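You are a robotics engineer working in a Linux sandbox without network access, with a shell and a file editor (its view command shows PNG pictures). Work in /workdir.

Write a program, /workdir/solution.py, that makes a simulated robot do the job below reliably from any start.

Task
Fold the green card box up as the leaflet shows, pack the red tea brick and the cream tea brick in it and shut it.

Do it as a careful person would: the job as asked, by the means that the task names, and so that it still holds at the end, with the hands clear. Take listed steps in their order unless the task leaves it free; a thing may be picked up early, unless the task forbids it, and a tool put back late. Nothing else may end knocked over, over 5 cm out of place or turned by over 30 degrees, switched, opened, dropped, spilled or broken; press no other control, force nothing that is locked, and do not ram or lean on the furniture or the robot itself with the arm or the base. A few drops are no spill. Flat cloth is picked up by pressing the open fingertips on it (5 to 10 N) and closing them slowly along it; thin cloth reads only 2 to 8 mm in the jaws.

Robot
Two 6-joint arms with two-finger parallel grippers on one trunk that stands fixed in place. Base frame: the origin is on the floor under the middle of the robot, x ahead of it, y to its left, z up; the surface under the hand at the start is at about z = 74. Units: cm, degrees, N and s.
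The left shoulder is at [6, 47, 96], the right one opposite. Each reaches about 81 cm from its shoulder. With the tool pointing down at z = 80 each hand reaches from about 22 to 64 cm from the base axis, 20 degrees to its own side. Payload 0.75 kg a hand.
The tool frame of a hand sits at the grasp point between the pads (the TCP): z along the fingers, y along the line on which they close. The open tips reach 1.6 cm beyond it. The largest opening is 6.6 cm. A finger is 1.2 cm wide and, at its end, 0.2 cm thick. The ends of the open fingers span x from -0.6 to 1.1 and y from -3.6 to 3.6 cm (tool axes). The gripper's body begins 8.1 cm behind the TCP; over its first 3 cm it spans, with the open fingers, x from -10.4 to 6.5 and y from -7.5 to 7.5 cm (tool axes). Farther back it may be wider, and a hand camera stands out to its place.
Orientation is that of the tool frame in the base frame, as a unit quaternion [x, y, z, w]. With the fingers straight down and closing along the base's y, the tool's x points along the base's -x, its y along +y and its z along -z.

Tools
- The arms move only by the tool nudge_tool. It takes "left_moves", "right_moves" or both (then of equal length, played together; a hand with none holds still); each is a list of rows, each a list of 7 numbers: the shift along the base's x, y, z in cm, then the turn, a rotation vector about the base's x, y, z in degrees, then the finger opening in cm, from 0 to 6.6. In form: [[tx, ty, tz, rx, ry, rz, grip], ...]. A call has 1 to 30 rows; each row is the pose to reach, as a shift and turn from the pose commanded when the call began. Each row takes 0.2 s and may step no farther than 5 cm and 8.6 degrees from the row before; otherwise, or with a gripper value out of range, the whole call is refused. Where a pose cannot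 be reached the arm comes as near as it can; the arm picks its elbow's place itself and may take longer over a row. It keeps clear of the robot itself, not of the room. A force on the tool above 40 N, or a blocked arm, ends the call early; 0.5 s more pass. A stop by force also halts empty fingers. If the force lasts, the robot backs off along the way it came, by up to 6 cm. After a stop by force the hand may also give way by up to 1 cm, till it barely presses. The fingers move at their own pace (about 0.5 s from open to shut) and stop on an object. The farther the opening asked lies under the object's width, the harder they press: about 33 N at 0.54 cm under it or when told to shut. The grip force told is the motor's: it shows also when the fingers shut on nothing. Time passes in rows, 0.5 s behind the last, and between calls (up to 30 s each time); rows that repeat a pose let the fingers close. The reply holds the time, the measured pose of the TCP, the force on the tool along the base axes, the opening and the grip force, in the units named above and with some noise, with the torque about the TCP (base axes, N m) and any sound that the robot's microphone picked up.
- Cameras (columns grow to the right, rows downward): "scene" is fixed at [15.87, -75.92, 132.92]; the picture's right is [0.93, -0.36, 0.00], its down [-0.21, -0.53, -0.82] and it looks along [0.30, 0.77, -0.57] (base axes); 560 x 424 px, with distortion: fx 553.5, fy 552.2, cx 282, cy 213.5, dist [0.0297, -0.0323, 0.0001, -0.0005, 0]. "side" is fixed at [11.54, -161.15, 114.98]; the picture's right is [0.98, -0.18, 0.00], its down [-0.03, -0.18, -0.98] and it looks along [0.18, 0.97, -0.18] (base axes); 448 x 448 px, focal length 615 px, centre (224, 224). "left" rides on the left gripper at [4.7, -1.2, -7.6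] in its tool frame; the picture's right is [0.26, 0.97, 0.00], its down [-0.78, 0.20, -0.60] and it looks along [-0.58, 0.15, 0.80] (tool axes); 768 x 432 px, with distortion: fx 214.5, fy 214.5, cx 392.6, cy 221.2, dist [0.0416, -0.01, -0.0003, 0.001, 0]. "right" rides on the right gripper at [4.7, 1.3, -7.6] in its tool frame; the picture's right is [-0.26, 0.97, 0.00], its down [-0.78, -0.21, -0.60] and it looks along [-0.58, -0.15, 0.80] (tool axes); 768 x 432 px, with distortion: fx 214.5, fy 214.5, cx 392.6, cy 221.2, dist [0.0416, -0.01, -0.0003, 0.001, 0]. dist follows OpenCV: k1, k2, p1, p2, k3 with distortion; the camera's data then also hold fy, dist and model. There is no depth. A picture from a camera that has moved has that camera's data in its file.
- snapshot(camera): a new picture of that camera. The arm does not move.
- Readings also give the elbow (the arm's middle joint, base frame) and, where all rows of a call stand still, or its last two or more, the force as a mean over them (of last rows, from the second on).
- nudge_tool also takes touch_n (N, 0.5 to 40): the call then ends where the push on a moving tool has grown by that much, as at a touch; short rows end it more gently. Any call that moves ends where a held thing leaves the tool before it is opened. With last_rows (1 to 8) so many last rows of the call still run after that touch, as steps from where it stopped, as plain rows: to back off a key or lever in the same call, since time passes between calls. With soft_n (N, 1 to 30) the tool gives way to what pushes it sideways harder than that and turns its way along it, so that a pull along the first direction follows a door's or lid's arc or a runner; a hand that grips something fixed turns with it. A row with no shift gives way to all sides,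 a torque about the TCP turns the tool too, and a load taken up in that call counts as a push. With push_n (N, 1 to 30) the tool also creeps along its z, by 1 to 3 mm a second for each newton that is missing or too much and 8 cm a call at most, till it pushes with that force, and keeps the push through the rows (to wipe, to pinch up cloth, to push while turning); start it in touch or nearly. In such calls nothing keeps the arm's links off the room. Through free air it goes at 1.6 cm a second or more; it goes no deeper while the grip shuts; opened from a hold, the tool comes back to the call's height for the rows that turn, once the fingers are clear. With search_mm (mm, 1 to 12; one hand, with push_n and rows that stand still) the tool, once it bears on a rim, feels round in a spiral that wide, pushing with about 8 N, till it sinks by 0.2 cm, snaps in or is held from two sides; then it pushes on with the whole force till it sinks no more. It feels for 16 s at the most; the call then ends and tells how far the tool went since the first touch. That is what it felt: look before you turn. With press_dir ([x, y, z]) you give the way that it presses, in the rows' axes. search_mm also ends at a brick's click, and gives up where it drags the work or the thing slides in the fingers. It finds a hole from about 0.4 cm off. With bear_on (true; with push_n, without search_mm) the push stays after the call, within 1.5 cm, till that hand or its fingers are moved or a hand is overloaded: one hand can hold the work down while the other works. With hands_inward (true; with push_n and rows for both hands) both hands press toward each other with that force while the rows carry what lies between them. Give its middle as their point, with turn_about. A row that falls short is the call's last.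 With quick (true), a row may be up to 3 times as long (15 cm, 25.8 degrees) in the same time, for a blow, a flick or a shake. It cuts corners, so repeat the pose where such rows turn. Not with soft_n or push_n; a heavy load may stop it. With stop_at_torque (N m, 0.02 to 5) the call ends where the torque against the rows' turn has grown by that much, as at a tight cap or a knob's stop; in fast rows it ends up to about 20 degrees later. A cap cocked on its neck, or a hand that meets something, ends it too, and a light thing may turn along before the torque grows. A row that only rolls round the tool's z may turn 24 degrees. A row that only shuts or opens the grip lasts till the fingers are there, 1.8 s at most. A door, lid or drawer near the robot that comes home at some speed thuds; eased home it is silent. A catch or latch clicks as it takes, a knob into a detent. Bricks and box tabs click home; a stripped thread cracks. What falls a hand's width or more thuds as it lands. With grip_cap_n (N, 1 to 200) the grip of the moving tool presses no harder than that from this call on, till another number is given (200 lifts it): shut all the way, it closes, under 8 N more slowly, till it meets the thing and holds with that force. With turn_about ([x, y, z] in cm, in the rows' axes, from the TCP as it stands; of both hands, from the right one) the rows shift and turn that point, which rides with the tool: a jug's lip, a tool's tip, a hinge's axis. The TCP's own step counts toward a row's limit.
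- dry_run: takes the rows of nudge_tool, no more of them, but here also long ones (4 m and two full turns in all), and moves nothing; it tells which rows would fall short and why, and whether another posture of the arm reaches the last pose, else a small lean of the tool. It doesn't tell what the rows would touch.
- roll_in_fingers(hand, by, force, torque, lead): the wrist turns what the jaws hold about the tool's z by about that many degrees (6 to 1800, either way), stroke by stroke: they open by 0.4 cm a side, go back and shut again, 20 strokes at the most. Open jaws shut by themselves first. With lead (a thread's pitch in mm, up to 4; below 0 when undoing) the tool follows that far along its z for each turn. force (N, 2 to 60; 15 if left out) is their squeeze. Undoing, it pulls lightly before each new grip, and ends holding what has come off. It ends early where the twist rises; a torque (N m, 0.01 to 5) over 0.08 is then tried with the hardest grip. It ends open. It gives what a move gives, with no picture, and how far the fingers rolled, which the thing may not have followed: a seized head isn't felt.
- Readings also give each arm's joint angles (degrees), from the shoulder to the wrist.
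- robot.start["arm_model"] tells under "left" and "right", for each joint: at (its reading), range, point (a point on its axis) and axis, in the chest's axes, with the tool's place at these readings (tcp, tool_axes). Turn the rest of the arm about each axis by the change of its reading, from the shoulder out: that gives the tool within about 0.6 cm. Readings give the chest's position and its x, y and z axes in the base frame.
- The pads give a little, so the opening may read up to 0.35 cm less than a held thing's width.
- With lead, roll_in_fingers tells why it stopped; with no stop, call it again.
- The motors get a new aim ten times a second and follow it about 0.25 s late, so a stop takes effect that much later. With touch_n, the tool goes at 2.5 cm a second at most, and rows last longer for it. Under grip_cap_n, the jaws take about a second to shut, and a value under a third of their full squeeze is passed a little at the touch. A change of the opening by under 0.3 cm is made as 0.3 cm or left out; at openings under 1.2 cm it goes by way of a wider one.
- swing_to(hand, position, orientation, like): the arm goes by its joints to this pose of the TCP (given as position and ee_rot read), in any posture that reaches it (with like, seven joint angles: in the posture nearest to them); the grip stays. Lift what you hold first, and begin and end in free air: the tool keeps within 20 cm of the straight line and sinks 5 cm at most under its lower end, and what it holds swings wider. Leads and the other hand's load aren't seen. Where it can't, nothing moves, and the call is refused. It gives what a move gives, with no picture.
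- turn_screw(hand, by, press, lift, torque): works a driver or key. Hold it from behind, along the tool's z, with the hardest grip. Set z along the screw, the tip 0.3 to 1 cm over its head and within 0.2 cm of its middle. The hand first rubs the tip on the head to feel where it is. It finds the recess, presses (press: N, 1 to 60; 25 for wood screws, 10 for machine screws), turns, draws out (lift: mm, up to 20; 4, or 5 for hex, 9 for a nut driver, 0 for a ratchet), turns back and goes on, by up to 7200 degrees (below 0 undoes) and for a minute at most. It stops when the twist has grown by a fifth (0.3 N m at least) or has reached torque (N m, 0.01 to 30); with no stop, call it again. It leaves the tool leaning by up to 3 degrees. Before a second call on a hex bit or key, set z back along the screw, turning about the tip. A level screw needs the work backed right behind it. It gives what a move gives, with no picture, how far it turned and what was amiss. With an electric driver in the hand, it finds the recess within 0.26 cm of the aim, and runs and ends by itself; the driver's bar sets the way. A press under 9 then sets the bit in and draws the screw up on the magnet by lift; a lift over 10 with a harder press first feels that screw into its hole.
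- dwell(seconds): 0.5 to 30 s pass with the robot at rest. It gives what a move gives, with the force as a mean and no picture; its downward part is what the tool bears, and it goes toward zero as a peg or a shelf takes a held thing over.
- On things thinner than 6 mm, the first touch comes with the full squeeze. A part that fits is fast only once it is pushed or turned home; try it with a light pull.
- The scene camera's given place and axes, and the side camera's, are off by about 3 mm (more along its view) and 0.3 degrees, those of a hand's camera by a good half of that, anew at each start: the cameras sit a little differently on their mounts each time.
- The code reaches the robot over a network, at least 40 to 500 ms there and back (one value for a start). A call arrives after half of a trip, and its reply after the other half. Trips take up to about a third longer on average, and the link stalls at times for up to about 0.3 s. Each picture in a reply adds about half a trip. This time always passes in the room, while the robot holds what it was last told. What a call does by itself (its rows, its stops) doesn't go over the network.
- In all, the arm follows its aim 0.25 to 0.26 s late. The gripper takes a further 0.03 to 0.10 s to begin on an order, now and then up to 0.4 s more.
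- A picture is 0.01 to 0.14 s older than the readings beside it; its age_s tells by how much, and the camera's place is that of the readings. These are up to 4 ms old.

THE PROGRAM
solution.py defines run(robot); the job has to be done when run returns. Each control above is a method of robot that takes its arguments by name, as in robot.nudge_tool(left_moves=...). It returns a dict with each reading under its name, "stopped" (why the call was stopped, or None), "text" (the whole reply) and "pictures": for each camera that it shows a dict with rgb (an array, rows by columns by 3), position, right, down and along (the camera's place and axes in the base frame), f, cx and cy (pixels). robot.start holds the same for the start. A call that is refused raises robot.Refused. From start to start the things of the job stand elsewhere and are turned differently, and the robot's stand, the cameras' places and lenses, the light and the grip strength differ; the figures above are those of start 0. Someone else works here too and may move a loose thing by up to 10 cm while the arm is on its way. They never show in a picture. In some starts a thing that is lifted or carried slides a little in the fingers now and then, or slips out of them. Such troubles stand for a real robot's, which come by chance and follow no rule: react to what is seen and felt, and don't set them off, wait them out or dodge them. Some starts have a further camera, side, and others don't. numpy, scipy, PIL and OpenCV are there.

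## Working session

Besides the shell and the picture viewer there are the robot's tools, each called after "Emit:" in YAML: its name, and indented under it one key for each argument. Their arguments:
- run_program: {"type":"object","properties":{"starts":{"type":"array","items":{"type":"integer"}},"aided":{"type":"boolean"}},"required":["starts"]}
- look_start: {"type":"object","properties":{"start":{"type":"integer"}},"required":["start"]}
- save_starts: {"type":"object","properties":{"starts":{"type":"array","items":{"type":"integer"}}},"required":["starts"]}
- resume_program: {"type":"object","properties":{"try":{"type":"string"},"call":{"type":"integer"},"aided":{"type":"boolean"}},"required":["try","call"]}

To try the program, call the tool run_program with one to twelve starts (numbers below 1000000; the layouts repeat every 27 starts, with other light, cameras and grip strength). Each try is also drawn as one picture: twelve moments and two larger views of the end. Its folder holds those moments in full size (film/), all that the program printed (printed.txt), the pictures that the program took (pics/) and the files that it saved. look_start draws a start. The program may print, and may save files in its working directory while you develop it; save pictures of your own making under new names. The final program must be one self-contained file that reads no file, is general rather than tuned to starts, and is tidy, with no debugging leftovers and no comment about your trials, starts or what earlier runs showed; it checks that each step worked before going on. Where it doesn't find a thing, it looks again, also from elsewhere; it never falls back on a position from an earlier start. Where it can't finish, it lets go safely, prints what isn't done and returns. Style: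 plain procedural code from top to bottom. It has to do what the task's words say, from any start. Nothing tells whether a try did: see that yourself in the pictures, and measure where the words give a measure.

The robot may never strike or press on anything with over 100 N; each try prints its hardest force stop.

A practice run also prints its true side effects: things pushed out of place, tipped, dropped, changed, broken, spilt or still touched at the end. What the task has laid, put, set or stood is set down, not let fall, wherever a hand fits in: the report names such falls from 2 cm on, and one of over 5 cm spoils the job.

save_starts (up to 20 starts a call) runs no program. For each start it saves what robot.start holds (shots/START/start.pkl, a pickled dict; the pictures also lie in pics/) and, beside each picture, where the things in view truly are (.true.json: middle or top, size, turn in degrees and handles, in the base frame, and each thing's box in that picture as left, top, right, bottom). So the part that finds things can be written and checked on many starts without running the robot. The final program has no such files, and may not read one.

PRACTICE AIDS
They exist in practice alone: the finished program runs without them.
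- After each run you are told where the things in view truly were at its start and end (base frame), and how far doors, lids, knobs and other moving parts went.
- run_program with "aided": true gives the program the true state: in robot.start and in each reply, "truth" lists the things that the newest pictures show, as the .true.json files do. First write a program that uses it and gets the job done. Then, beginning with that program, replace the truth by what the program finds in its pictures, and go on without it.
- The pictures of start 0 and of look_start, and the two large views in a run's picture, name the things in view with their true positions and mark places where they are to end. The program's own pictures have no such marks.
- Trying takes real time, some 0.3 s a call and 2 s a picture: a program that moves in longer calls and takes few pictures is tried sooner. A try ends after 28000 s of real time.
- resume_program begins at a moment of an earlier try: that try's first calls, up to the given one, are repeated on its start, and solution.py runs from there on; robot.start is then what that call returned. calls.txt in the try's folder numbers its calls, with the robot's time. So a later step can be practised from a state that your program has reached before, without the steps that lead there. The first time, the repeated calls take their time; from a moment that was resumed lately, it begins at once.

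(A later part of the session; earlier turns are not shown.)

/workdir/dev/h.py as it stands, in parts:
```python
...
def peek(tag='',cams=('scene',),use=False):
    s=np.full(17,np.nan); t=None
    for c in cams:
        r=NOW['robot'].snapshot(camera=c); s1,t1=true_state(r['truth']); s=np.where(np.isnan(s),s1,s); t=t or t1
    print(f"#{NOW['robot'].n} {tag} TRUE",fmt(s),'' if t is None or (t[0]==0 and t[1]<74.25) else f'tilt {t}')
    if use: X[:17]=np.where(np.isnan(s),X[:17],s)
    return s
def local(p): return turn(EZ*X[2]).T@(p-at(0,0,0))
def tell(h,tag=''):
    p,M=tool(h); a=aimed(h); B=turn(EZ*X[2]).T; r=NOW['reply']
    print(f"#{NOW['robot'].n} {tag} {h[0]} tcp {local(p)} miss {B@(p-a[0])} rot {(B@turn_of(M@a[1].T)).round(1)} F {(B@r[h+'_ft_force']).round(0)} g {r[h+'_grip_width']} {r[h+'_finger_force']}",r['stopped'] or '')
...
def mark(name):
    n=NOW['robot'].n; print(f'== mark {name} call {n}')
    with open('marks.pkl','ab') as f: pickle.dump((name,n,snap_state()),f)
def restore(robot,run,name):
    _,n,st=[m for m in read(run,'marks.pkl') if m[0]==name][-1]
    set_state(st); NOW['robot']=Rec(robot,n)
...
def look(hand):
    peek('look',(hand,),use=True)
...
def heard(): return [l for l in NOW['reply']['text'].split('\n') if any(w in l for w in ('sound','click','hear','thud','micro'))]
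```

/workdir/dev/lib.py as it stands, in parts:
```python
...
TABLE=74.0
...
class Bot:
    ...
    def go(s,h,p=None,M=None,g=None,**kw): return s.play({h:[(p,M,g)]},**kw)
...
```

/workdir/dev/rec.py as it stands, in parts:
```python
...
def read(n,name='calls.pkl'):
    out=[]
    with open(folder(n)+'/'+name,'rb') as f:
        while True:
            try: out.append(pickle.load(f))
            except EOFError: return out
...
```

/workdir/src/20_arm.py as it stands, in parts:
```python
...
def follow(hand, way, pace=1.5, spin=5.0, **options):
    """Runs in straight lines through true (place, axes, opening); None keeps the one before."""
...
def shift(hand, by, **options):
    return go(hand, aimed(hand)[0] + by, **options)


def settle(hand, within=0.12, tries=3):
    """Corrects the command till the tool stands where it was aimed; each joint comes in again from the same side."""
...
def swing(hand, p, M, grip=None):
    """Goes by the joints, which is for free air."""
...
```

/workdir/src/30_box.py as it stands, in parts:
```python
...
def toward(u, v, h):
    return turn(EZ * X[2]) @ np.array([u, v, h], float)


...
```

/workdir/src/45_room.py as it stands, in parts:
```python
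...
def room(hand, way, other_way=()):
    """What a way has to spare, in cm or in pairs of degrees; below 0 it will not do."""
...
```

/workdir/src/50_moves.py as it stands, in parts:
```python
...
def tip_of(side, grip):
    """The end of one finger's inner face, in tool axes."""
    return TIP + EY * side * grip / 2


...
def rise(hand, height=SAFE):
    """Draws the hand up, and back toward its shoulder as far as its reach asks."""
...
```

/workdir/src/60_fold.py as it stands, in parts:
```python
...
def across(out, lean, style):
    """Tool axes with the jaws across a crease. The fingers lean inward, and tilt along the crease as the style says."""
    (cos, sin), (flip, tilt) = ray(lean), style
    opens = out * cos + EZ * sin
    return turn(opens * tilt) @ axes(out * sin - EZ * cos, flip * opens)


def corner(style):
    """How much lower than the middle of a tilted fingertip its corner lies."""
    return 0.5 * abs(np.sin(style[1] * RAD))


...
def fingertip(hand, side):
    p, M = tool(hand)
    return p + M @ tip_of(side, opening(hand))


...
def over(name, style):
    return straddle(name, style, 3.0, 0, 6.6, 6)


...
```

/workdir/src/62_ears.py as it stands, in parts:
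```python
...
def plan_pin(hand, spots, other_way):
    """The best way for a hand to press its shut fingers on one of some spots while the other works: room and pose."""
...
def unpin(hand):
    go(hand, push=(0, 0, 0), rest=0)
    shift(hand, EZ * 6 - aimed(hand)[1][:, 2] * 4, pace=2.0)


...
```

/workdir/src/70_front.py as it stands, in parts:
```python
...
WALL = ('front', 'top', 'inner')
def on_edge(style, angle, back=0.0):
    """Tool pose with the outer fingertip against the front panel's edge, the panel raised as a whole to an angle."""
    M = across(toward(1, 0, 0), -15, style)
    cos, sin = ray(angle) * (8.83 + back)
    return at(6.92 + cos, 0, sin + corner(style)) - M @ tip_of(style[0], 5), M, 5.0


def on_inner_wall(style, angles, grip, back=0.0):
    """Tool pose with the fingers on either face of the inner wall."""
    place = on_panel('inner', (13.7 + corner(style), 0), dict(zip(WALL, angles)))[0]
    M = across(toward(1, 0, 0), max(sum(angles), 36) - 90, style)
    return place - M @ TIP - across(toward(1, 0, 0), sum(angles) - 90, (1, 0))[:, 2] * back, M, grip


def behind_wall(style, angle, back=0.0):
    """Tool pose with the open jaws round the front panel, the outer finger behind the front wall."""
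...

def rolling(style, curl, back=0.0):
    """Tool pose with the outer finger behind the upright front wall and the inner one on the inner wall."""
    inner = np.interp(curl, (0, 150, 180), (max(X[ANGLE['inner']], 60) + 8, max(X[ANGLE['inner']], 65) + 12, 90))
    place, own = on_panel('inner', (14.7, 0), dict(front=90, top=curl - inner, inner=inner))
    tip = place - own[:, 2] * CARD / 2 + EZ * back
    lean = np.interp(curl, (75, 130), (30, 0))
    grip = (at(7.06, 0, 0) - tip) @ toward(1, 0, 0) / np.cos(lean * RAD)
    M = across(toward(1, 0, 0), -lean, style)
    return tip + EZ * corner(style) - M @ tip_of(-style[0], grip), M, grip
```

```bash
cd /workdir && python3 - <<'EOF'
s=open('src/70_front.py').read()
i=s.index('def rolling')
s=s[:i]+'''def compass(style, u, h):
    """Tool pose with the outer finger behind the upright front wall and the inner fingertip at a place."""
    span, drop = 7.06 - u, max(h - 3.5, 0)
    grip, M = np.hypot(span, drop), across(toward(1, 0, 0), -np.arctan2(drop, span) / RAD, style)
    return at(u, 0, h + corner(style)) - M @ tip_of(-style[0], grip), M, grip


def rolling(style, curl):
    """The same with the inner fingertip on the inner wall, which is curled over by an angle."""
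    inner = np.interp(curl, (60, 90, 150, 180), (60, 75, 78, 90))
    u, h = np.array([6.92, 4.24]) + ray(90 + curl - inner) * 0.68 + ray(90 + curl) * 3.0 + ray(curl) * CARD / 2
    return compass(style, u, h)
'''
open('src/70_front.py','w').write(s)
EOF
cat > solution.py <<'EOF'
import sys; sys.path.insert(0,'/workdir/dev')
from h import *
def run(robot):
    restore(robot,42,'up'); h='right'; style=(-1,32)
    ARM[h]['spot']=TIP
    print(room(h,[compass(style,2.6,8.2)]))
    follow(h,[compass(style,2.0,7.6),compass(style,2.6,8.2)],pace=0.8,push=toward(-4,0,0)); tell(h,'over'); peek('',(h,))
    follow(h,[compass(style,4.2,7.0)],pace=0.4); tell(h,'over'); peek('',(h,))
    last=60
    for a,F in ((75,(-2,-5)),(90,(-1,-8)),(115,(0,-8)),(140,(0,-7)),(160,(0,-5)),(180,(0,-4))):
        follow(h,[rolling(style,b) for b in np.linspace(last,a,4)[1:]],push=toward(F[0],0,F[1]),pace=0.4); last=a
        tell(h,f'{a}'); print('   ',local(fingertip(h,-style[0])),heard(),end=' '); peek('',(h,))
        if a==90: unpin('left'); shift('left',toward(-8,0,3)); mark('free')
    mark('rolled')
    go(h,grip=0,push=(0,0,-3),rest=3); tell(h,'squeeze'); print(heard()); peek('',(h,))
    go(h,grip=4);  peek('open',(h,'left','scene'),use=True); mark('front')
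EOF
```

```text
(no output)
```

Emit:
resume_program:
  try: "runs/042_start20"
  call: 306
  aided: true

```text
start 20: the program ran to its end; ended at 572 s after 25 calls; force stops 0; side effects: none; picture: runs/043_start20/film.png
truly, at the start (base frame, cm): green card box middle [40.9, 8.6, 74.1], turned 14.0 degrees; tea brick middle [40.4, -22.4, 74.8], turned -54.0 degrees; green card box inside top [40.9, 8.8, 74.3], turned 14.0 degrees; tea brick middle [54.5, -25.3, 74.8], turned -113.0 degrees; green card box inner wall middle [44.2, -4.7, 74.1], turned to 0.0 degrees (shut 90.0, open 0.0); green card box left side middle [31.5, 6.4, 74.1], turned to 0.0 degrees (shut 90.0, open 0.0); green card box left front ear middle [33.7, -2.5, 74.1], turned to -0.0 degrees (shut 90.0, open 0.0); green card box wall top middle [43.6, -2.4, 74.1], turned to -0.0 degrees (shut 90.0, open 0.0); green card box left back ear middle [29.4, 15.0, 74.1], turned to 0.0 degrees (shut 90.0, open 0.0); green card box front wall middle [43.1, -0.1, 74.1], turned to -0.0 degrees (shut 90.0, open 0.0); green card box back wall middle [38.8, 17.4, 74.1], turned to -0.0 degrees (shut 90.0, open 0.0); green card box left lid wing middle [28.3, 23.8, 74.1], turned to 0.0 degrees (shut 90.0, open 0.0); green card box right front ear middle [52.5, 2.1, 74.1], turned to -0.0 degrees (shut 90.0, open 0.0); green card box lid middle [36.8, 25.6, 74.1], turned to 0.0 degrees (shut 90.0, open 0.0); green card box right side middle [50.4, 10.9, 74.1], turned to 0.0 degrees (shut 90.0, open 0.0); green card box right back ear middle [48.3, 19.6, 74.1], turned to 0.0 degrees (shut 90.0, open 0.0)
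truly, at the end (base frame, cm): green card box middle [41.6, 12.7, 74.2], turned 36.0 degrees; tea brick middle [40.4, -22.4, 74.8], turned -54.0 degrees; green card box inside top [41.5, 12.8, 74.3], turned 36.0 degrees; tea brick middle [54.5, -25.3, 74.8], turned -113.0 degrees; green card box wall top middle [47.3, 4.9, 77.7], turned to 4.4 degrees (shut 90.0, open 0.0); green card box inner wall middle [46.7, 5.8, 79.5], turned to 72.2 degrees (shut 90.0, open 0.0); green card box front wall middle [46.5, 6.1, 75.8], turned to 52.4 degrees (shut 90.0, open 0.0); green card box left front ear middle [41.4, 3.8, 76.5], turned to 80.6 degrees (shut 90.0, open 0.0); green card box right front ear middle [50.2, 10.3, 76.6], turned to 79.8 degrees (shut 90.0, open 0.0); green card box left side middle [35.2, 8.0, 76.2], turned to 81.4 degrees (shut 90.0, open 0.0); green card box right side middle [48.1, 17.4, 76.2], turned to 80.3 degrees (shut 90.0, open 0.0); green card box right back ear middle [42.1, 21.8, 76.5], turned to 77.4 degrees (shut 90.0, open 0.0); green card box back wall middle [36.3, 19.9, 74.2], turned to -0.0 degrees (shut 90.0, open 0.0); green card box left back ear middle [32.9, 15.0, 76.5], turned to 78.3 degrees (shut 90.0, open 0.0); green card box lid middle [31.3, 26.7, 74.2], turned to 0.0 degrees (shut 90.0, open 0.0); green card box right lid wing middle [38.2, 32.1, 74.2], turned to 0.1 degrees (shut 90.0, open 0.0)
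truly, parts that move: green card box inner wall turns from 90 (shut) to 0 (open) degrees: 0 at the start, 0 to 126.3 on the way, 72.2 at the end; green card box left side turns from 90 (shut) to 0 (open) degrees: 0 at the start, 0 to 84.6 on the way, 81.4 at the end; green card box left front ear turns from 90 (shut) to 0 (open) degrees: -0 at the start, -0 to 106.9 on the way, 80.6 at the end; green card box wall top turns from 90 (shut) to 0 (open) degrees: -0 at the start, -0 to 16.8 on the way, 4.4 at the end; green card box left back ear turns from 90 (shut) to 0 (open) degrees: 0 at the start, 0 to 78.4 on the way, 78.3 at the end; green card box front wall turns from 90 (shut) to 0 (open) degrees: -0 at the start, -0 to 93.6 on the way, 52.4 at the end; green card box back wall turns from 90 (shut) to 0 (open) degrees: -0 at the start, -0.1 to -0 on the way, -0 at the end; green card box left lid wing turns from 90 (shut) to 0 (open) degrees: 0 at the start, 0 to 0.1 on the way, 0.1 at the end
4.6520293885642845
#307 over r tcp [ 5.81 -0.71  7.16] miss [-0.23 -0.09 -0.1 ] rot [-0.3 -0.5  0.4] F [4. 1. 2.] g 6.59 0.7 
#308  TRUE (42.18,11.10,-54.1) front=93 inner=60 s+=72 fe+=99 be+=78 s-=78 fe-=104 be-=78 
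#309 over r tcp [ 6.58 -0.7   6.58] miss [-0.33 -0.07  0.02] rot [-0.4 -0.5  0.2] F [ 5. -1.  3.] g 4.56 0.1 
#310  TRUE (42.08,11.18,-54.8) front=94 inner=60 s+=72 fe+=101 be+=78 s-=77 fe-=107 be-=78 
#311 75 r tcp [ 6.47 -0.86  5.83] miss [-0.04 -0.24 -0.43] rot [-0.6  0.1 -0.3] F [2. 1. 2.] g 3.74 0.0 
    [ 3.98 -0.22  5.62] [] #312  TRUE (42.06,11.18,-54.9) front=91 top=3 inner=74 s+=73 fe+=95 be+=78 s-=77 fe-=93 be-=78 
#313 90 r tcp [ 6.25 -0.85  5.69] miss [ 0.15 -0.23 -0.35] rot [-0.7  0.3 -0.2] F [ 3. -4.  8.] g 3.78 0.9 
    [ 3.83 -0.22  4.98] [] #314  TRUE (42.06,11.18,-54.9) front=92 top=4 inner=84 s+=75 fe+=96 be+=78 s-=77 fe-=97 be-=78 
== mark free call 317
#318 115 r tcp [ 5.49 -0.61  5.93] miss [0.04 0.01 0.44] rot [ 0.5  0.4 -0.6] F [ 4. -8. 13.] g 3.47 0.1 
    [3.69 0.04 4.35] [] #319  TRUE (42.18,11.50,-54.7) front=92 top=7 inner=93 s+=78 fe+=95 be+=78 s-=78 fe-=96 be-=78 
#320 140 r tcp [ 5.38 -0.38  5.14] miss [-0.29  0.24  0.87] rot [ 0.9  0.5 -0.3] F [ 1. -3. 14.] g 2.85 2.8 
    [3.95 0.28 3.5 ] [] #321  TRUE (42.30,11.70,-54.6) front=91 top=10 inner=109 s+=80 fe+=91 be+=78 s-=80 fe-=91 be-=78 
#322 160 r tcp [ 5.56 -0.2   4.97] miss [-0.52  0.43  1.44] rot [ 1.6  0.8 -0.4] F [ 1. -3. 15.] g 2.26 19.0 
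    [4.42 0.48 3.35] [] #323  TRUE (42.34,11.84,-53.7) front=91 top=12 inner=116 s+=82 fe+=91 be+=78 s-=82 fe-=91 be-=78 
#324 180 r tcp [ 5.81 -0.14  4.96] miss [-0.77  0.48  1.8 ] rot [ 2.   0.9 -0. ] F [-0. -3. 12.] g 1.76 30.7 
    [4.9  0.54 3.34] [] #325  TRUE (42.38,11.90,-53.8) front=90 top=16 inner=121 s+=84 fe+=90 be+=78 s-=84 fe-=90 be-=78 
== mark rolled call 325
#326 squeeze r tcp [ 5.9  -0.12  4.96] miss [-0.68  0.51  1.79] rot [2.  0.8 0.1] F [-1. -0.  8.] g 1.64 26.1 
[]
#327  TRUE (42.38,11.90,-53.8) front=90 top=16 inner=126 s+=85 fe+=90 be+=78 s-=85 fe-=90 be-=78 
#331 open TRUE (41.62,12.70,-53.8) front=52 top=4 inner=72 s+=80 fe+=80 be+=77 s-=82 fe-=81 be-=78 
== mark front call 331
```

```bash
cd /workdir && cat runs/036_start20/solution.py; cat runs/036_start20/printed.txt; cat runs/038_start20/solution.py; grep -h "prise\|bend" runs/034_start20/printed.txt | cut -c1-150
```

```text
import sys; sys.path.insert(0,'/workdir/dev')
from h import *
def run(robot):
    restore(robot,35,'ears'); look('left')
    slide('left','side-',np.array([42,11,-55.])); look('left')
    h='right'
    S=[(f,12) for f in (30,70,90)]+[(90,c) for c in (35,55,90)]
    way=lambda s:[on_edge(s,a) for a in (0,45)]+[rolling(s,*a) for a in S]
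    spare,style=best_style(h,way); sp,pose=plan_pin('left',[(-3,0),(-9,0),(-14,0)],way(style)); print(spare,style,sp,local(pose[0]))
    pin('left',pose,16); tell('left','pin')
    p,M,g=on_edge(style,0,0.7); swing(h,p+EZ*6,M,g); look(h); mark('before')
    p,M,g=on_edge(style,0,0.7); go(h,p+EZ*0.8); settle(h)
    ARM[h]['spot']=tip_of(style[0],g)
    go(h,p,push=-EZ*3); tell(h,'down'); print(local(fingertip(h,style[0])))
    go(h,*on_edge(style,0),push=toward(-9,0,-1.5)); tell(h,'in'); print(local(fingertip(h,style[0])))
    for a in (5,10,20,30,45):
        c,s=ray(a)
        go(h,*on_edge(style,a),push=toward(-8*c-2.5*s,0,-8*s+2.5*c),pace=0.6); tell(h,f'up {a}'); print('   ',local(fingertip(h,style[0])),end=' '); peek('',(h,))
    mark('lifted')
    go(h,push=(0,0,0)); shift(h,toward(3,0,3)); look(h); tell('left'); mark('released')
#238 look TRUE (39.42,14.60,-53.0) s+=72 fe+=72 be+=78 s-=80 fe-=79 be-=78 
#246 look TRUE (42.00,11.02,-54.4) s+=72 fe+=72 be+=78 s-=80 fe-=79 be-=78 
0.86 (-1, 32) 1.978 [-14.28  -0.22   2.01]
#250 pin l tcp [-14.67  -0.34   2.02] miss [-0.39 -0.13  0.01] rot [-0.2  0.4 -0.2] F [-3. -1. 25.] g 0.0 26.0 
#252 look TRUE (42.00,11.01,-54.5) fe+=72 be+=78 fe-=79 be-=78 
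== mark before call 252
#255 down r tcp [14.37 -0.72  2.28] miss [-0.09 -0.09 -0.24] rot [-0.5  0.2  0.3] F [-0. -1.  4.] g 4.99 0.0 
[16.34 -0.1   0.02]
#256 in r tcp [13.57 -0.83  2.3 ] miss [-0.2  -0.2  -0.22] rot [-0.7  0.3  0.2] F [10. -9.  1.] g 5.11 3.4 
[15.59 -0.22  0.02]
#257 up 5 r tcp [13.55 -0.77  2.99] miss [-0.18 -0.15 -0.29] rot [-0.7  0.   0.7] F [ 8. -2. -3.] g 5.11 4.2 
    [15.58 -0.15  0.72] #258  TRUE (42.03,11.11,-54.1) fe+=72 be+=78 fe-=79 be-=78 tilt (2, 74.4)
#259 up 10 r tcp [13.53 -0.62  3.8 ] miss [-0.1   0.   -0.25] rot [-0.4  0.2  0.2] F [ 6.  3. -3.] g 5.11 3.3 
    [15.56 -0.    1.53] #260  TRUE (42.06,11.11,-54.1) back=2 fe+=72 be+=78 fe-=79 be-=78 tilt (3, 74.6)
#261 up 20 r tcp [13.31 -0.62  5.35] miss [ 0.08  0.   -0.18] rot [-0.3 -0.1  0.3] F [ 8.  1. -2.] g 5.11 3.3 
    [15.35  0.    3.09] #262  TRUE (42.06,11.14,-53.9) front=5 top=3 inner=3 back=4 fe+=72 be+=78 fe-=79 be-=78 tilt (5, 74.8)
#263 up 30 r tcp [12.24 -0.7   6.23] miss [-0.34 -0.08 -0.7 ] rot [-0.4 -0.   0.5] F [ 7.  2. -2.] g 5.07 2.3 
    [14.25 -0.08  3.97] #264  TRUE (42.06,11.11,-54.1) front=16 top=12 inner=11 back=2 fe+=72 be+=78 fe-=79 be-=78 tilt (2, 74.4)
#265 up 45 r tcp [ 9.33 -1.49  7.22] miss [-1.85 -0.87 -1.54] rot [-1.8  0.3  1.6] F [ 3.  1. -2.] g 5.03 1.1 
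    [11.3  -0.88  4.94] #266  TRUE (42.06,11.11,-54.1) front=40 top=9 inner=8 back=4 fe+=72 be+=78 fe-=79 be-=78 tilt (4, 74.7)
== mark lifted call 266
#269 look TRUE (42.06,11.11,-54.1) front=16 fe+=72 be+=78 fe-=79 be-=78 
#269  l tcp [-14.65  -0.32   2.02] miss [-0.4  -0.07  0.01] rot [-0.4  0.3 -0.1] F [-2. -1. 24.] g 0.0 25.4 
== mark released call 269
import sys; sys.path.insert(0,'/workdir/dev')
from h import *
def run(robot):
    restore(robot,36,'released'); h='right'; style=(-1,32)
    f0=X[ANGLE['front']]
    go(h,*on_edge(style,f0-8,1.2)); settle(h,0.2)
    ARM[h]['spot']=tip_of(style[0],5)
    go(h,*on_edge(style,f0-6,0),push=toward(-3,0,0))
    follow(h,[on_edge(style,a,np.interp(a,(20,60),(0,-1.2))) for a in np.linspace(f0,62,8)],push=toward(-4,0,0),pace=1); tell(h,'ride'); peek('',(h,))
    go(h,*on_edge(style,35,2),push=(0,0,0)); look(h); mark('raised')
    A=np.array([X[ANGLE[n]] for n in WALL]); B=np.array([0,10,110.])
    spare,style=best_style(h,lambda s:[on_inner_wall(s,a,0) for a in np.linspace(A,B,4)]); print(spare,style,room(h,[on_inner_wall(style,B,0)],[aimed('left')]))
    go(h,*on_inner_wall(style,A,2.0,3.5)); settle(h,0.2)
    go(h,*on_inner_wall(style,A,2.0)); go(h,grip=0); tell(h,'pinch'); peek('',(h,))
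    ARM[h]['spot']=TIP+EZ*2
    for k in range(3):
        follow(h,[on_inner_wall(style,A+(B-A)*f,0) for f in np.linspace(k/3,(k+1)/3,6)[1:]],push=-EZ*(11,14,15)[k],spin=7,rest=1 if k<2 else 10); tell(h,'twist'); peek('',(h,))
    C=np.array([5,3,62.])
    follow(h,[on_inner_wall(style,a,0) for a in np.linspace(B,C,8)[1:]],push=(0,0,0),spin=7); go(h,grip=2.4); go(h,*on_inner_wall(style,C,2.4,4)); look(h); mark('hemmed')
#38 prise side- rest 0 a 1.2 lean -3.3 span 5.35 got (5.07, np.float64(-0.28))->3.04 f 0.0 is 19
#51 prise side- rest 19 a 1.9 lean -1.4 span 5.80 got (5.46, np.float64(-0.14))->3.71 f 7.2 is 66
#60 bend side- rest 37 r 1.9 got 0.0->0.0 F [1.3, -0.9, 1.9] want 125 is 37
#73 prise side- rest 28 a 2.1 lean -1.4 span 5.80 got (5.58, np.float64(-0.15))->2.81 f 0.5 is 109
#85 bend side- rest 55 r 1.1 got 0.2->0.2 F [-3.6, 1.2, 10.7] want 143 is 141
#111 prise side+ rest 0 a 1.2 lean -2.4 span 5.36 got (5.19, np.float64(-0.22))->2.65 f 0.1 is 1
#128 prise side+ rest 1 a 1.3 lean -2.4 span 5.41 got (5.26, np.float64(-0.24))->3.94 f 2.0 is 45
#139 prise side+ rest 22 a 1.9 lean -1.4 span 5.80 got (5.66, np.float64(-0.15))->2.57 f 0.0 is 113
#150 bend side+ rest 58 r 1.1 got 0.2->0.2 F [-1.3, 3.4, 11.6] want 141 is 140
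#178 prise wing- rest 0 a 1.2 lean -4.2 span 4.56 got (4.41, np.float64(-0.33))->1.83 f 0.0 is 1
#193 prise wing- rest 1 a 1.3 lean -5.2 span 4.62 got (4.13, np.float64(-0.35))->2.92 f 12.7 is 48
#203 prise wing- rest 24 a 2.7 lean -1.4 span 5.77 got (5.46, np.float64(-0.13))->2.22 f 1.2 is 131
#213 bend wing- rest 70 r 1.1 got 0.2->0.2 F [-10.4, 1.7, 19.4] want 145 is 143
#234 prise wing+ rest 1 a 1.3 lean -2.8 span 4.63 got (4.76, np.float64(-0.24))->2.92 f 13.2 is 47
#246 prise wing+ rest 25 a 2.8 lean -1.4 span 5.80 got (6.01, np.float64(-0.12))->2.03 f 0.1 is 143
#256 bend wing+ rest 74 r 1.1 got 0.2->0.2 F [0.1, -0.6, 12.9] want 138 is 138
#276 prise flap rest 1 a 1.2 lean -3.7 span 4.44 got (4.1, np.float64(-0.25))->3.24 f 6.5 is 47
#286 prise flap rest 25 a 2.8 lean -1.4 span 5.67 got (5.26, np.float64(-0.13))->1.95 f 0.0 is 132
#296 bend flap rest 67 r 1.1 got 0.2->0.2 F [-6.9, 6.1, 15.9] want 145 is 143
```

```bash
cd /workdir
cat >> src/70_front.py <<'EOF'


def lift_front(hand, style):
    """Presses a fingertip against the edge of the front panel and carries it up and over."""
    rest = max(X[ANGLE['front']] - 8, 0)
    p, M, grip = on_edge(style, rest, 0.9)
    rise(hand, TABLE + 9)
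    swing(hand, p + EZ * 6, M, grip)
    go(hand, p + EZ * 0.8)
    settle(hand)
    ARM[hand]['spot'] = tip_of(style[0], grip)
    if rest < 3:
        go(hand, p, push=-EZ * 3)
        go(hand, *on_edge(style, 0), push=toward(-9, 0, -1.5))
        go(hand, *on_edge(style, 3), push=toward(-8, 0, 2), rest=0)
        go(hand, *on_edge(style, 18), push=toward(-8, 0, 1), pace=0.6, rest=0)
        tell(hand,'18'); peek('',(hand,))
    follow(hand, [on_edge(style, angle, np.interp(angle, (25, 62), (0, -1.2))) for angle in np.linspace(25, 62, 8)],
           push=toward(-3, 0, 0), pace=1.0)
    tell(hand,'62'); peek('',(hand,))
    go(hand, *on_edge(style, 35, 2), push=(0, 0, 0))


def hem(hand, style):
    """Pinches the inner wall and creases it, bearing down so that the front wall stays flat."""
    start, goal, back = np.array([X[ANGLE[name]] for name in WALL]), np.array([0, 3, 82]), np.array([5, 3, 42])
    go(hand, *on_inner_wall(style, start, 2.0, 3.5))
    settle(hand, 0.2)
    go(hand, *on_inner_wall(style, start, 2.0))
    go(hand, grip=0)
    ARM[hand]['spot'] = TIP + EZ * 2
    follow(hand, [on_inner_wall(style, angles, 0) for angles in np.linspace(start, (start + goal) / 2, 7)[1:]],
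           push=-EZ * 12, spin=7, rest=0)
    follow(hand, [on_inner_wall(style, angles, 0) for angles in np.linspace((start + goal) / 2, goal, 7)[1:]], spin=7, rest=5)
    tell(hand,'hem'); peek('',(hand,))
    follow(hand, [on_inner_wall(style, angles, 0) for angles in np.linspace(goal, back, 7)[1:]], push=(0, 0, 0), spin=7)
    go(hand, grip=2.4)
    go(hand, *on_inner_wall(style, back, 2.4, 4))


def raise_front(hand, style):
    """Pushes the front wall upright from behind and brings the other finger over the inner wall."""
    rest = X[ANGLE['front']]
    p, M, grip = behind_wall(style, rest, 1.0)
    follow(hand, [(p - M[:, 2] * 8, M, grip), (p + EZ * 0.3, M, grip)])
    settle(hand, 0.2)
    ARM[hand]['spot'] = tip_of(style[0], grip)
    go(hand, *behind_wall(style, rest), push=toward(-3, 0, 0))
    for start, goal in ((rest, 30), (30, 60), (60, 87)):
        cos, sin = ray(goal)
        follow(hand, [behind_wall(style, angle) for angle in np.linspace(start, goal, 4)[1:]],
               push=toward(-5 * sin - 2 * cos, 0, 3 * cos), pace=0.8, rest=0)
    tell(hand,'87'); peek('',(hand,))
    ARM[hand]['spot'] = TIP
    follow(hand, [compass(style, 2.0, 8.0), compass(style, 3.0, 8.6)], pace=0.8, push=toward(-3, 0, 0))
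EOF
python3 - <<'EOF'
s=open('/workdir/src/70_front.py').read()
s=s.replace('''    inner = np.interp(curl, (60, 90, 150, 180), (60, 75, 78, 90))
    u, h = np.array([6.92, 4.24]) + ray(90 + curl - inner) * 0.68 + ray(90 + curl) * 3.0 + ray(curl) * CARD / 2''','''    inner, radius = np.interp(curl, (45, 90, 150, 180), (45, 80, 84, 90)), np.interp(curl, (90, 170), (2.5, 3.5))
    u, h = np.array([6.92, 4.24]) + ray(90 + curl - inner) * 0.68 + ray(90 + curl) * radius + ray(curl) * CARD / 2''')
open('/workdir/src/70_front.py','w').write(s)
EOF
cat > solution.py <<'EOF'
import sys; sys.path.insert(0,'/workdir/dev')
from h import *
def run(robot):
    restore(robot,36,246); h='right'; style=(-1,32)
    look('left')
    way=[behind_wall(style,a) for a in (9,50,88)]+[rolling(style,70),on_edge(style,62,-1.2),on_inner_wall(style,(0,3,82),0)]
    sp,pose=plan_pin('left',[(-1.5,4),(-3,4)],way); print(sp)
    pin('left',pose,18); mark('pinned')
    lift_front(h,style); look(h); mark('lifted')
    if X[ANGLE['front']]<15: return
    hem(h,style); look(h); mark('hemmed')
    raise_front(h,style); tell(h,'over'); peek('',(h,)); mark('up')
    follow(h,[compass(style,4.6,7.6)],pace=0.4); tell(h,'over'); peek('',(h,))
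    last=45
    for a,F in ((70,(-2,-6)),(90,(-1,-8)),(115,(0,-8)),(140,(0,-7)),(160,(0,-5)),(180,(0,-4))):
        follow(h,[rolling(style,b) for b in np.linspace(last,a,4)[1:]],push=toward(F[0],0,F[1]),pace=0.4); last=a
        tell(h,f'{a}'); print('   ',local(fingertip(h,-style[0])),heard(),end=' '); peek('',(h,))
        if a==90: unpin('left'); shift('left',toward(-8,0,3)); mark('free')
    mark('rolled')
    go(h,grip=0,push=(0,0,-3),rest=3); tell(h,'squeeze'); print(heard()); peek('',(h,))
    go(h,grip=4);  peek('open',(h,'left','scene'),use=True); mark('front')
EOF
python3 -c "
import sys; sys.path.insert(0,'dev')
from rec import *
print([m[0] for m in read(36,'marks.pkl')])"
```

```text
[239, 240, 241, 242, 243, 244, 245, 247, 248, 249, 250, 251, 'before', 253, 254, 255, 256, 257, 259, 261, 263, 265, 'lifted', 267, 268, 'released']
```

```bash
cd /workdir && sed -i 's/restore(robot,36,246)/restore(robot,36,245)/' solution.py
```

```text
(no output)
```

Emit:
resume_program:
  try: "runs/036_start20"
  call: 245
  aided: true

```text
start 20: the program ran to its end; ended at 537 s after 61 calls; force stops 0; side effects: brick box roll is still touched; picture: runs/044_start20/film.png
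truly, at the start (base frame, cm): green card box middle [40.9, 8.6, 74.1], turned 14.0 degrees; tea brick middle [40.4, -22.4, 74.8], turned -54.0 degrees; green card box inside top [40.9, 8.8, 74.3], turned 14.0 degrees; tea brick middle [54.5, -25.3, 74.8], turned -113.0 degrees; green card box inner wall middle [44.2, -4.7, 74.1], turned to 0.0 degrees (shut 90.0, open 0.0); green card box left side middle [31.5, 6.4, 74.1], turned to 0.0 degrees (shut 90.0, open 0.0); green card box left front ear middle [33.7, -2.5, 74.1], turned to -0.0 degrees (shut 90.0, open 0.0); green card box wall top middle [43.6, -2.4, 74.1], turned to -0.0 degrees (shut 90.0, open 0.0); green card box left back ear middle [29.4, 15.0, 74.1], turned to 0.0 degrees (shut 90.0, open 0.0); green card box front wall middle [43.1, -0.1, 74.1], turned to -0.0 degrees (shut 90.0, open 0.0); green card box back wall middle [38.8, 17.4, 74.1], turned to -0.0 degrees (shut 90.0, open 0.0); green card box left lid wing middle [28.3, 23.8, 74.1], turned to 0.0 degrees (shut 90.0, open 0.0); green card box right front ear middle [52.5, 2.1, 74.1], turned to -0.0 degrees (shut 90.0, open 0.0); green card box lid middle [36.8, 25.6, 74.1], turned to 0.0 degrees (shut 90.0, open 0.0); green card box right side middle [50.4, 10.9, 74.1], turned to 0.0 degrees (shut 90.0, open 0.0); green card box right back ear middle [48.3, 19.6, 74.1], turned to 0.0 degrees (shut 90.0, open 0.0)
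truly, at the end (base frame, cm): green card box middle [41.4, 12.4, 74.2], turned 35.0 degrees; tea brick middle [40.4, -22.4, 74.8], turned -54.0 degrees; green card box inside top [41.3, 12.5, 74.3], turned 35.0 degrees; tea brick middle [54.5, -25.3, 74.8], turned -113.0 degrees; green card box front wall middle [46.0, 5.7, 75.8], turned to 53.8 degrees (shut 90.0, open 0.0); green card box wall top middle [46.8, 4.6, 77.7], turned to 0.8 degrees (shut 90.0, open 0.0); green card box inner wall middle [46.3, 5.3, 79.7], turned to 66.9 degrees (shut 90.0, open 0.0); green card box left front ear middle [40.9, 3.6, 76.5], turned to 81.0 degrees (shut 90.0, open 0.0); green card box right front ear middle [49.9, 9.8, 76.6], turned to 80.2 degrees (shut 90.0, open 0.0); green card box left side middle [34.9, 7.9, 76.2], turned to 81.4 degrees (shut 90.0, open 0.0); green card box right side middle [48.0, 16.9, 76.2], turned to 80.3 degrees (shut 90.0, open 0.0); green card box right back ear middle [42.1, 21.5, 76.5], turned to 77.4 degrees (shut 90.0, open 0.0); green card box back wall middle [36.3, 19.8, 74.2], turned to -0.0 degrees (shut 90.0, open 0.0); green card box left back ear middle [32.7, 14.9, 76.5], turned to 78.2 degrees (shut 90.0, open 0.0); green card box lid middle [31.5, 26.7, 74.2], turned to 0.0 degrees (shut 90.0, open 0.0); green card box right lid wing middle [38.5, 31.9, 74.2], turned to 0.1 degrees (shut 90.0, open 0.0)
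truly, parts that move: green card box inner wall turns from 90 (shut) to 0 (open) degrees: 0 at the start, 0 to 118.3 on the way, 66.9 at the end; green card box left side turns from 90 (shut) to 0 (open) degrees: 0 at the start, 0 to 82.1 on the way, 81.4 at the end; green card box left front ear turns from 90 (shut) to 0 (open) degrees: -0 at the start, -0 to 97.8 on the way, 81 at the end; green card box wall top turns from 90 (shut) to 0 (open) degrees: -0 at the start, -0 to 12.4 on the way, 0.8 at the end; green card box left back ear turns from 90 (shut) to 0 (open) degrees: 0 at the start, 0 to 78.5 on the way, 78.2 at the end; green card box front wall turns from 90 (shut) to 0 (open) degrees: -0 at the start, -0.1 to 92.1 on the way, 53.8 at the end; green card box back wall turns from 90 (shut) to 0 (open) degrees: -0 at the start, -0 to 0.1 on the way, -0 at the end; green card box left lid wing turns from 90 (shut) to 0 (open) degrees: 0 at the start, 0 to 0.1 on the way, 0.1 at the end
79 fe-=79 be-=78 
#275 look TRUE (41.94,10.98,-54.9) front=10 inner=43 s+=72 fe+=72 be+=78 s-=79 fe-=79 be-=78 
== mark hemmed call 275
#280 87 r tcp [ 5.39 -0.68  6.29] miss [ 0.21 -0.05 -0.17] rot [ 0.3 -0.2 -0.1] F [ 5. -3.  1.] g 6.59 0.3 
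#281  TRUE (41.90,10.98,-55.5) front=84 top=2 inner=43 s+=72 fe+=87 be+=78 s-=77 fe-=88 be-=78 
#282 over r tcp [ 6.17 -0.8   7.23] miss [-0.16 -0.17 -0.12] rot [ 0.3 -0.6  0.2] F [3. 1. 3.] g 6.59 0.7 
#283  TRUE (41.88,11.00,-55.8) front=91 inner=43 s+=72 fe+=93 be+=78 s-=77 fe-=94 be-=78 
== mark up call 283
#284 over r tcp [ 7.05 -0.77  6.72] miss [-0.21 -0.15  0.05] rot [ 0.5 -0.5  0.4] F [ 3. -6.  2.] g 4.76 0.7 
#285  TRUE (41.76,11.04,-56.2) front=92 inner=43 s+=72 fe+=95 be+=78 s-=77 fe-=98 be-=78 
#286 70 r tcp [ 6.98 -0.82  6.01] miss [ 0.02 -0.19 -0.16] rot [-0.1  0.   0.1] F [ 3. -1.  4.] g 3.43 1.1 
    [ 4.59 -0.19  5.99] [] #287  TRUE (41.76,11.06,-56.2) front=89 top=5 inner=65 s+=73 fe+=89 be+=78 s-=77 fe-=89 be-=78 
#288 90 r tcp [ 6.55 -0.87  5.81] miss [ 0.06 -0.24 -0.17] rot [-0.4  0.2  0.1] F [ 3. -2.  6.] g 3.2 1.6 
    [ 4.34 -0.25  5.15] [] #289  TRUE (41.76,11.06,-56.2) front=89 top=7 inner=81 s+=74 fe+=89 be+=78 s-=77 fe-=89 be-=78 
== mark free call 292
#293 115 r tcp [ 5.86 -0.75  5.98] miss [ 0.23 -0.12  0.44] rot [ 0.1  0.4 -0.3] F [ 4. -8. 14.] g 3.16 0.1 
    [ 4.15 -0.11  4.46] [] #294  TRUE (41.84,11.26,-56.2) front=91 top=9 inner=91 s+=77 fe+=92 be+=78 s-=77 fe-=93 be-=78 
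#295 140 r tcp [ 5.53 -0.43  5.64] miss [-0.12  0.19  1.41] rot [0.9 0.5 0.1] F [ 2. -5. 18.] g 2.77 0.0 
    [4.13 0.22 4.  ] [] #296  TRUE (42.00,11.50,-55.7) front=91 top=12 inner=99 s+=79 fe+=92 be+=78 s-=79 fe-=92 be-=78 
#297 160 r tcp [ 5.51 -0.16  5.37] miss [-0.51  0.47  2.15] rot [2.  0.6 0.4] F [ 1. -3. 20.] g 2.5 14.4 
    [4.24 0.52 3.75] [] #298  TRUE (42.20,11.70,-55.7) front=91 top=9 inner=108 s+=80 fe+=91 be+=78 s-=80 fe-=91 be-=78 
#299 180 r tcp [5.73 0.05 5.41] miss [-0.85  0.67  2.74] rot [2.3 1.5 0.1] F [-1. -2. 17.] g 1.91 31.8 
    [4.73 0.74 3.8 ] [] #300  TRUE (42.24,11.80,-55.0) front=91 top=9 inner=114 s+=81 fe+=91 be+=78 s-=81 fe-=91 be-=78 
== mark rolled call 300
#301 squeeze r tcp [5.85 0.06 5.37] miss [-0.73  0.68  2.7 ] rot [2.6 1.  0.4] F [ 2. -8. 15.] g 1.72 24.2 
[]
#302  TRUE (42.24,11.82,-54.9) front=90 top=9 inner=118 s+=82 fe+=90 be+=78 s-=82 fe-=90 be-=78 
#306 open TRUE (41.42,12.38,-55.3) front=54 inner=67 s+=80 fe+=80 be+=77 s-=81 fe-=81 be-=78 
== mark front call 306
```

```bash
cd /workdir && cat runs/037_start20/printed.txt | cut -c1-170; head -12 runs/044_start20/printed.txt | cut -c1-170; cat runs/039_start20/printed.txt | cut -c1-170
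```

```text
#273 30,8 r tcp [15.02 -0.69  5.66] miss [ 0.19 -0.07 -0.14] rot [-0.1  0.4 -0.1] F [ 5.  1. -2.] g 0.0 22.6 
    [13.99 -0.07  4.36] [] #275  TRUE (42.06,11.11,-54.1) front=31 top=5 inner=4 fe+=72 be+=78 fe-=79 be-=78 
#276 50,10 r tcp [11.64 -0.66  8.37] miss [-0.72 -0.03  0.3 ] rot [0.3 0.6 0.7] F [ 3. -3. -1.] g 0.0 22.9 
    [10.6  -0.04  7.08] [] #278  TRUE (42.06,11.11,-54.1) front=57 top=9 inner=8 fe+=76 be+=78 fe-=80 be-=78 
#279 70,12 r tcp [ 8.56 -0.88  9.31] miss [-0.81 -0.25 -0.02] rot [-0.3  0.5  0.6] F [1. 1. 0.] g 0.0 22.8 
    [ 7.7  -0.27  7.88] [] #281  TRUE (42.06,11.11,-54.1) front=78 top=7 inner=6 back=3 fe+=85 be+=78 fe-=86 be-=78 tilt (3, 74.6)
#282 90,12 r tcp [ 6.26 -0.85  9.45] miss [-0.3  -0.23  0.01] rot [-0.1  0.5  0.4] F [ 4. -5.  2.] g 0.16 0.2 
    [ 5.49 -0.24  7.98] [] #284  TRUE (42.06,11.14,-53.9) front=94 top=9 inner=7 back=5 fe+=101 be+=78 fe-=107 be-=78 tilt (5, 74.8)
#285 90,25 r tcp [ 5.96 -0.91  7.95] miss [ 0.33 -0.29 -0.6 ] rot [-0.7  0.3  0. ] F [ 6. -3.  3.] g 1.64 0.1 
    [ 4.71 -0.3   6.58] [] #287  TRUE (42.06,11.11,-54.1) front=102 top=16 inner=11 fe+=136 be+=78 fe-=137 be-=78 tilt (1, 74.3)
#288 90,35 r tcp [ 5.45 -0.95  7.04] miss [ 0.21 -0.32 -0.54] rot [-0.7  0.4 -0.2] F [ 4. -3.  5.] g 2.73 0.1 
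    [ 3.82 -0.33  5.63] [] #290  TRUE (42.07,11.10,-54.0) front=106 top=32 inner=12 fe+=145 be+=78 s-=67 fe-=145 be-=78 
#291 90,45 r tcp [ 5.15 -0.96  6.06] miss [-0.09 -0.34 -0.42] rot [-1.   0.4  0.7] F [ 2. -2.  6.] g 3.86 0.6 
    [ 3.11 -0.39  4.52] [] #293  TRUE (42.07,11.10,-54.0) front=108 top=54 inner=12 fe+=149 be+=78 s-=64 fe-=149 be-=78 
#294 90,55 r tcp [ 5.02 -1.03  4.7 ] miss [-0.16 -0.41 -0.62] rot [-1.2  0.3  0.7] F [ 1. -1.  6.] g 3.74 0.5 
    [ 3.13 -0.46  3.03] [] #296  TRUE (42.07,11.10,-54.0) front=108 top=85 inner=10 fe+=166 be+=78 s-=64 fe-=166 be-=78 
#297 90,65 r tcp [ 5.1  -1.33  3.42] miss [-0.3 -0.7 -0.8] rot [-1.6 -0.3  1. ] F [1. 0. 7.] g 3.16 2.7 
    [ 3.52 -0.78  1.73] [] #299  TRUE (42.07,11.10,-54.0) front=108 top=110 inner=10 fe+=171 be+=78 s-=64 fe-=171 be-=78 
#301 90,77 r tcp [ 6.19 -0.73  3.09] miss [ 0.3  -0.11 -0.13] rot [-0.5  0.4 -0.2] F [ 1. -0.  9.] g 2.22 10.8 
    [ 5.07 -0.12  1.43] [] #303  TRUE (42.39,11.41,-52.7) front=88 top=139 inner=6 fe+=164 be+=78 s-=64 fe-=164 be-=78 
#304 90,90 r tcp [ 6.17 -0.6   3.1 ] miss [-0.41  0.03  0.42] rot [ 0.2  0.3 -0.1] F [-1.  2.  4.] g 2.15 31.3 
    [5.09 0.03 1.45] [] #306  TRUE (42.41,11.50,-52.4) front=88 top=143 inner=3 fe+=164 be+=78 s-=64 fe-=164 be-=78 
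== mark rolled call 306
#307 squeeze r tcp [ 6.14 -0.49  3.2 ] miss [-0.44  0.14  0.52] rot [0.5 0.4 0. ] F [ 0. -1.  2.] g 2.15 30.2 
ion: [45.34, 5.44, 77.03]
right_ee_rot: [-0.313, 0.909, 0.068, 0.267]
right_ft_force: [-0.5, -0.9, 1.8]
right_mean force: [-0.79, -0.53, 1.63]
right_wrist_torque: [0.4, 0.36, 0.09]
right_grip_width: 2.15
right_finger_force: 30.2
right_joint angles: [56.8, 58.0, 0.0, 57.4, -20.7, 36.7, 32.3]
right_elbow: [21.7, -23.11, 106.79]
right joints allow a turn about the tool's z of: [140.0, -200.0]
chest position: [-0.02, -0.02, 96.0]
chest axes: [[1.0, 0.0, 0.0001], [0.0, 1.0, 0.0], [-0.0001, 0.0, 1.0]]
#309  TRUE (42.46,11.55,-52.2) front=87 top=143 inner=3 fe+=164 be+=78 s-=64 fe-=164 be-=78 
#314  TRUE (40.03,8.67,-58.8) front=57 top=129 inner=5 back=8 lid=12 fe+=143 be+=77 s-=64 fe-=143 tilt (20, 77.4)
== mark front call 314
#246 look TRUE (42.00,11.02,-54.4) s+=72 fe+=72 be+=78 s-=80 fe-=79 be-=78 
1.3399999999999999
== mark pinned call 251
#260 18 r tcp [13.06 -0.89  4.97] miss [-0.27 -0.26 -0.27] rot [-0.3 -0.1  0.3] F [ 5.  1. -2.] g 5.07 3.1 
#261  TRUE (42.00,11.06,-54.5) front=11 top=9 inner=8 s+=72 fe+=72 be+=78 s-=80 fe-=79 be-=78 
#262 62 r tcp [ 8.3  -0.92  9.23] miss [-0.21 -0.3  -0.02] rot [-0.1  0.1  0.3] F [ 4. -6.  1.] g 5.03 1.1 
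#263  TRUE (42.00,11.06,-54.5) front=58 top=10 inner=9 s+=72 fe+=76 be+=78 s-=79 fe-=81 be-=78 
#265 look TRUE (42.00,11.06,-54.5) front=27 s+=72 fe+=72 be+=78 s-=79 fe-=79 be-=78 
== mark lifted call 265
#270 hem r tcp [12.24 -1.08  3.95] miss [ 0.2  -0.45 -0.13] rot [-0.9  0.4 -0.5] F [  1. -10.  16.] g 0.2 32.5 
#271  TRUE (41.90,10.98,-55.5) top=2 inner=83 s+=72 fe+=72 be+=78 s-=79 fe-=79 be-=78 
#275 look TRUE (41.94,10.98,-54.9) front=10 inner=43 s+=72 fe+=72 be+=78 s-=79 fe-=79 be-=78 
#294 (25, 8, 70) r tcp [10.79 -1.01  6.41] miss [-0.81 -0.38 -0.54] rot [-0.3  0.5  1.3] F [ 2. -2. -1.] g 0.0 23.8 
    [10.03 -0.41  4.92] [] #295  TRUE (42.16,11.11,-54.1) front=25 top=5 inner=88 fe+=72 be+=78 fe-=79 be-=78 
#296 (45, 10, 72) r tcp [ 8.96 -1.34  6.44] miss [-0.45 -0.72 -1.49] rot [-1.4 -0.1  0.7] F [ 3. -2.  0.] g 0.39 0.0 
    [ 8.21 -0.76  4.92] [] #297  TRUE (42.16,11.11,-54.1) front=38 top=7 inner=101 fe+=72 be+=78 fe-=79 be-=78 
#298 (65, 10, 73) r tcp [ 7.77 -1.31  6.87] miss [-0.02 -0.68 -1.16] rot [-1.7 -0.2  0.6] F [ 4. -8.  2.] g 1.91 0.8 
    [ 6.45 -0.74  5.45] [] #299  TRUE (42.16,11.11,-54.1) front=39 top=7 inner=98 fe+=72 be+=78 fe-=79 be-=78 
#300 (84, 12, 73) r tcp [ 7.39 -1.3   5.86] miss [ 0.77 -0.67 -1.5 ] rot [-2.2 -0.9  0.4] F [ 5. -9.  4.] g 3.98 0.7 
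    [ 5.22 -0.74  4.41] [] #301  TRUE (42.17,11.10,-54.0) front=22 top=7 inner=111 fe+=73 be+=78 s-=82 fe-=79 be-=78 
#302 (86, 30, 73) r tcp [ 7.2  -1.25  4.69] miss [ 1.13 -0.62 -1.73] rot [-2.6 -1.1 -0.3] F [ 4. -8.  4.] g 4.02 1.1 
    [ 5.18 -0.68  3.02] [] #303  TRUE (42.17,11.10,-54.0) front=14 top=8 inner=126 fe+=77 be+=78 s-=82 fe-=79 be-=78 
#304 (88, 50, 73) r tcp [ 6.95 -1.16  3.61] miss [ 1.37 -0.53 -1.6 ] rot [-2.4 -0.7 -0.1] F [ 3. -6.  4.] g 3.39 0.6 
    [ 5.28 -0.6   1.9 ] [] #305  TRUE (42.17,11.10,-54.0) front=14 top=8 inner=147 fe+=83 be+=78 s-=82 fe-=83 be-=78 
#306 (90, 70, 75) r tcp [ 6.8  -1.    2.97] miss [ 1.03 -0.37 -1.09] rot [-1.8 -0.7 -0.2] F [ 2. -1.  6.] g 2.57 1.4 
    [ 5.54 -0.42  1.27] [] #307  TRUE (42.17,11.10,-54.0) front=11 top=12 inner=155 fe+=81 be+=78 s-=82 fe-=83 be-=78 
#308 (90, 85, 80) r tcp [ 6.82 -0.8   2.87] miss [ 0.62 -0.17 -0.53] rot [-1.  -0.2 -0.4] F [-1.  4.  2.] g 1.72 1.2 
    [ 5.97 -0.19  1.2 ] [] #309  TRUE (42.17,11.10,-54.0) front=10 top=15 inner=155 fe+=79 be+=78 s-=81 fe-=83 be-=78 
#310 (90, 90, 90) r tcp [ 6.57 -0.77  2.83] miss [-0.01 -0.14 -0.38] rot [-0.7  0.   0.4] F [-3.  6.  1.] g 1.01 0.1 
    [ 6.06 -0.17  1.16] [] #311  TRUE (42.17,11.10,-54.0) front=9 top=4 inner=137 fe+=77 be+=78 s-=81 fe-=85 be-=78 
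== mark rolled call 311
#312 squeeze r tcp [ 6.67 -0.84  2.86] miss [ 0.09 -0.22 -0.35] rot [-0.5 -0.3  0.6] F [-1.  5. -0.] g 0.0 26.2 
['stopped', 'text', 'time_s', 'left_position', 'left_ee_rot', 'left_ft_force', 'left_mean force', 'left_wrist_torque', 'left_grip_width', 'left_finger_force', 'left_joint
#314  TRUE (42.17,11.10,-54.0) front=9 inner=89 fe+=72 be+=78 s-=80 fe-=90 be-=78 
#318 open TRUE (42.17,11.10,-54.0) front=9 inner=89 fe+=72 be+=78 s-=80 fe-=79 be-=78 
== mark front call 318
```

```bash
cd /workdir && python3 dev/show.py 44 right 285 289 294 298 -s 0.8 -c 2
```

```text
[285, 289, 294, 298]
```

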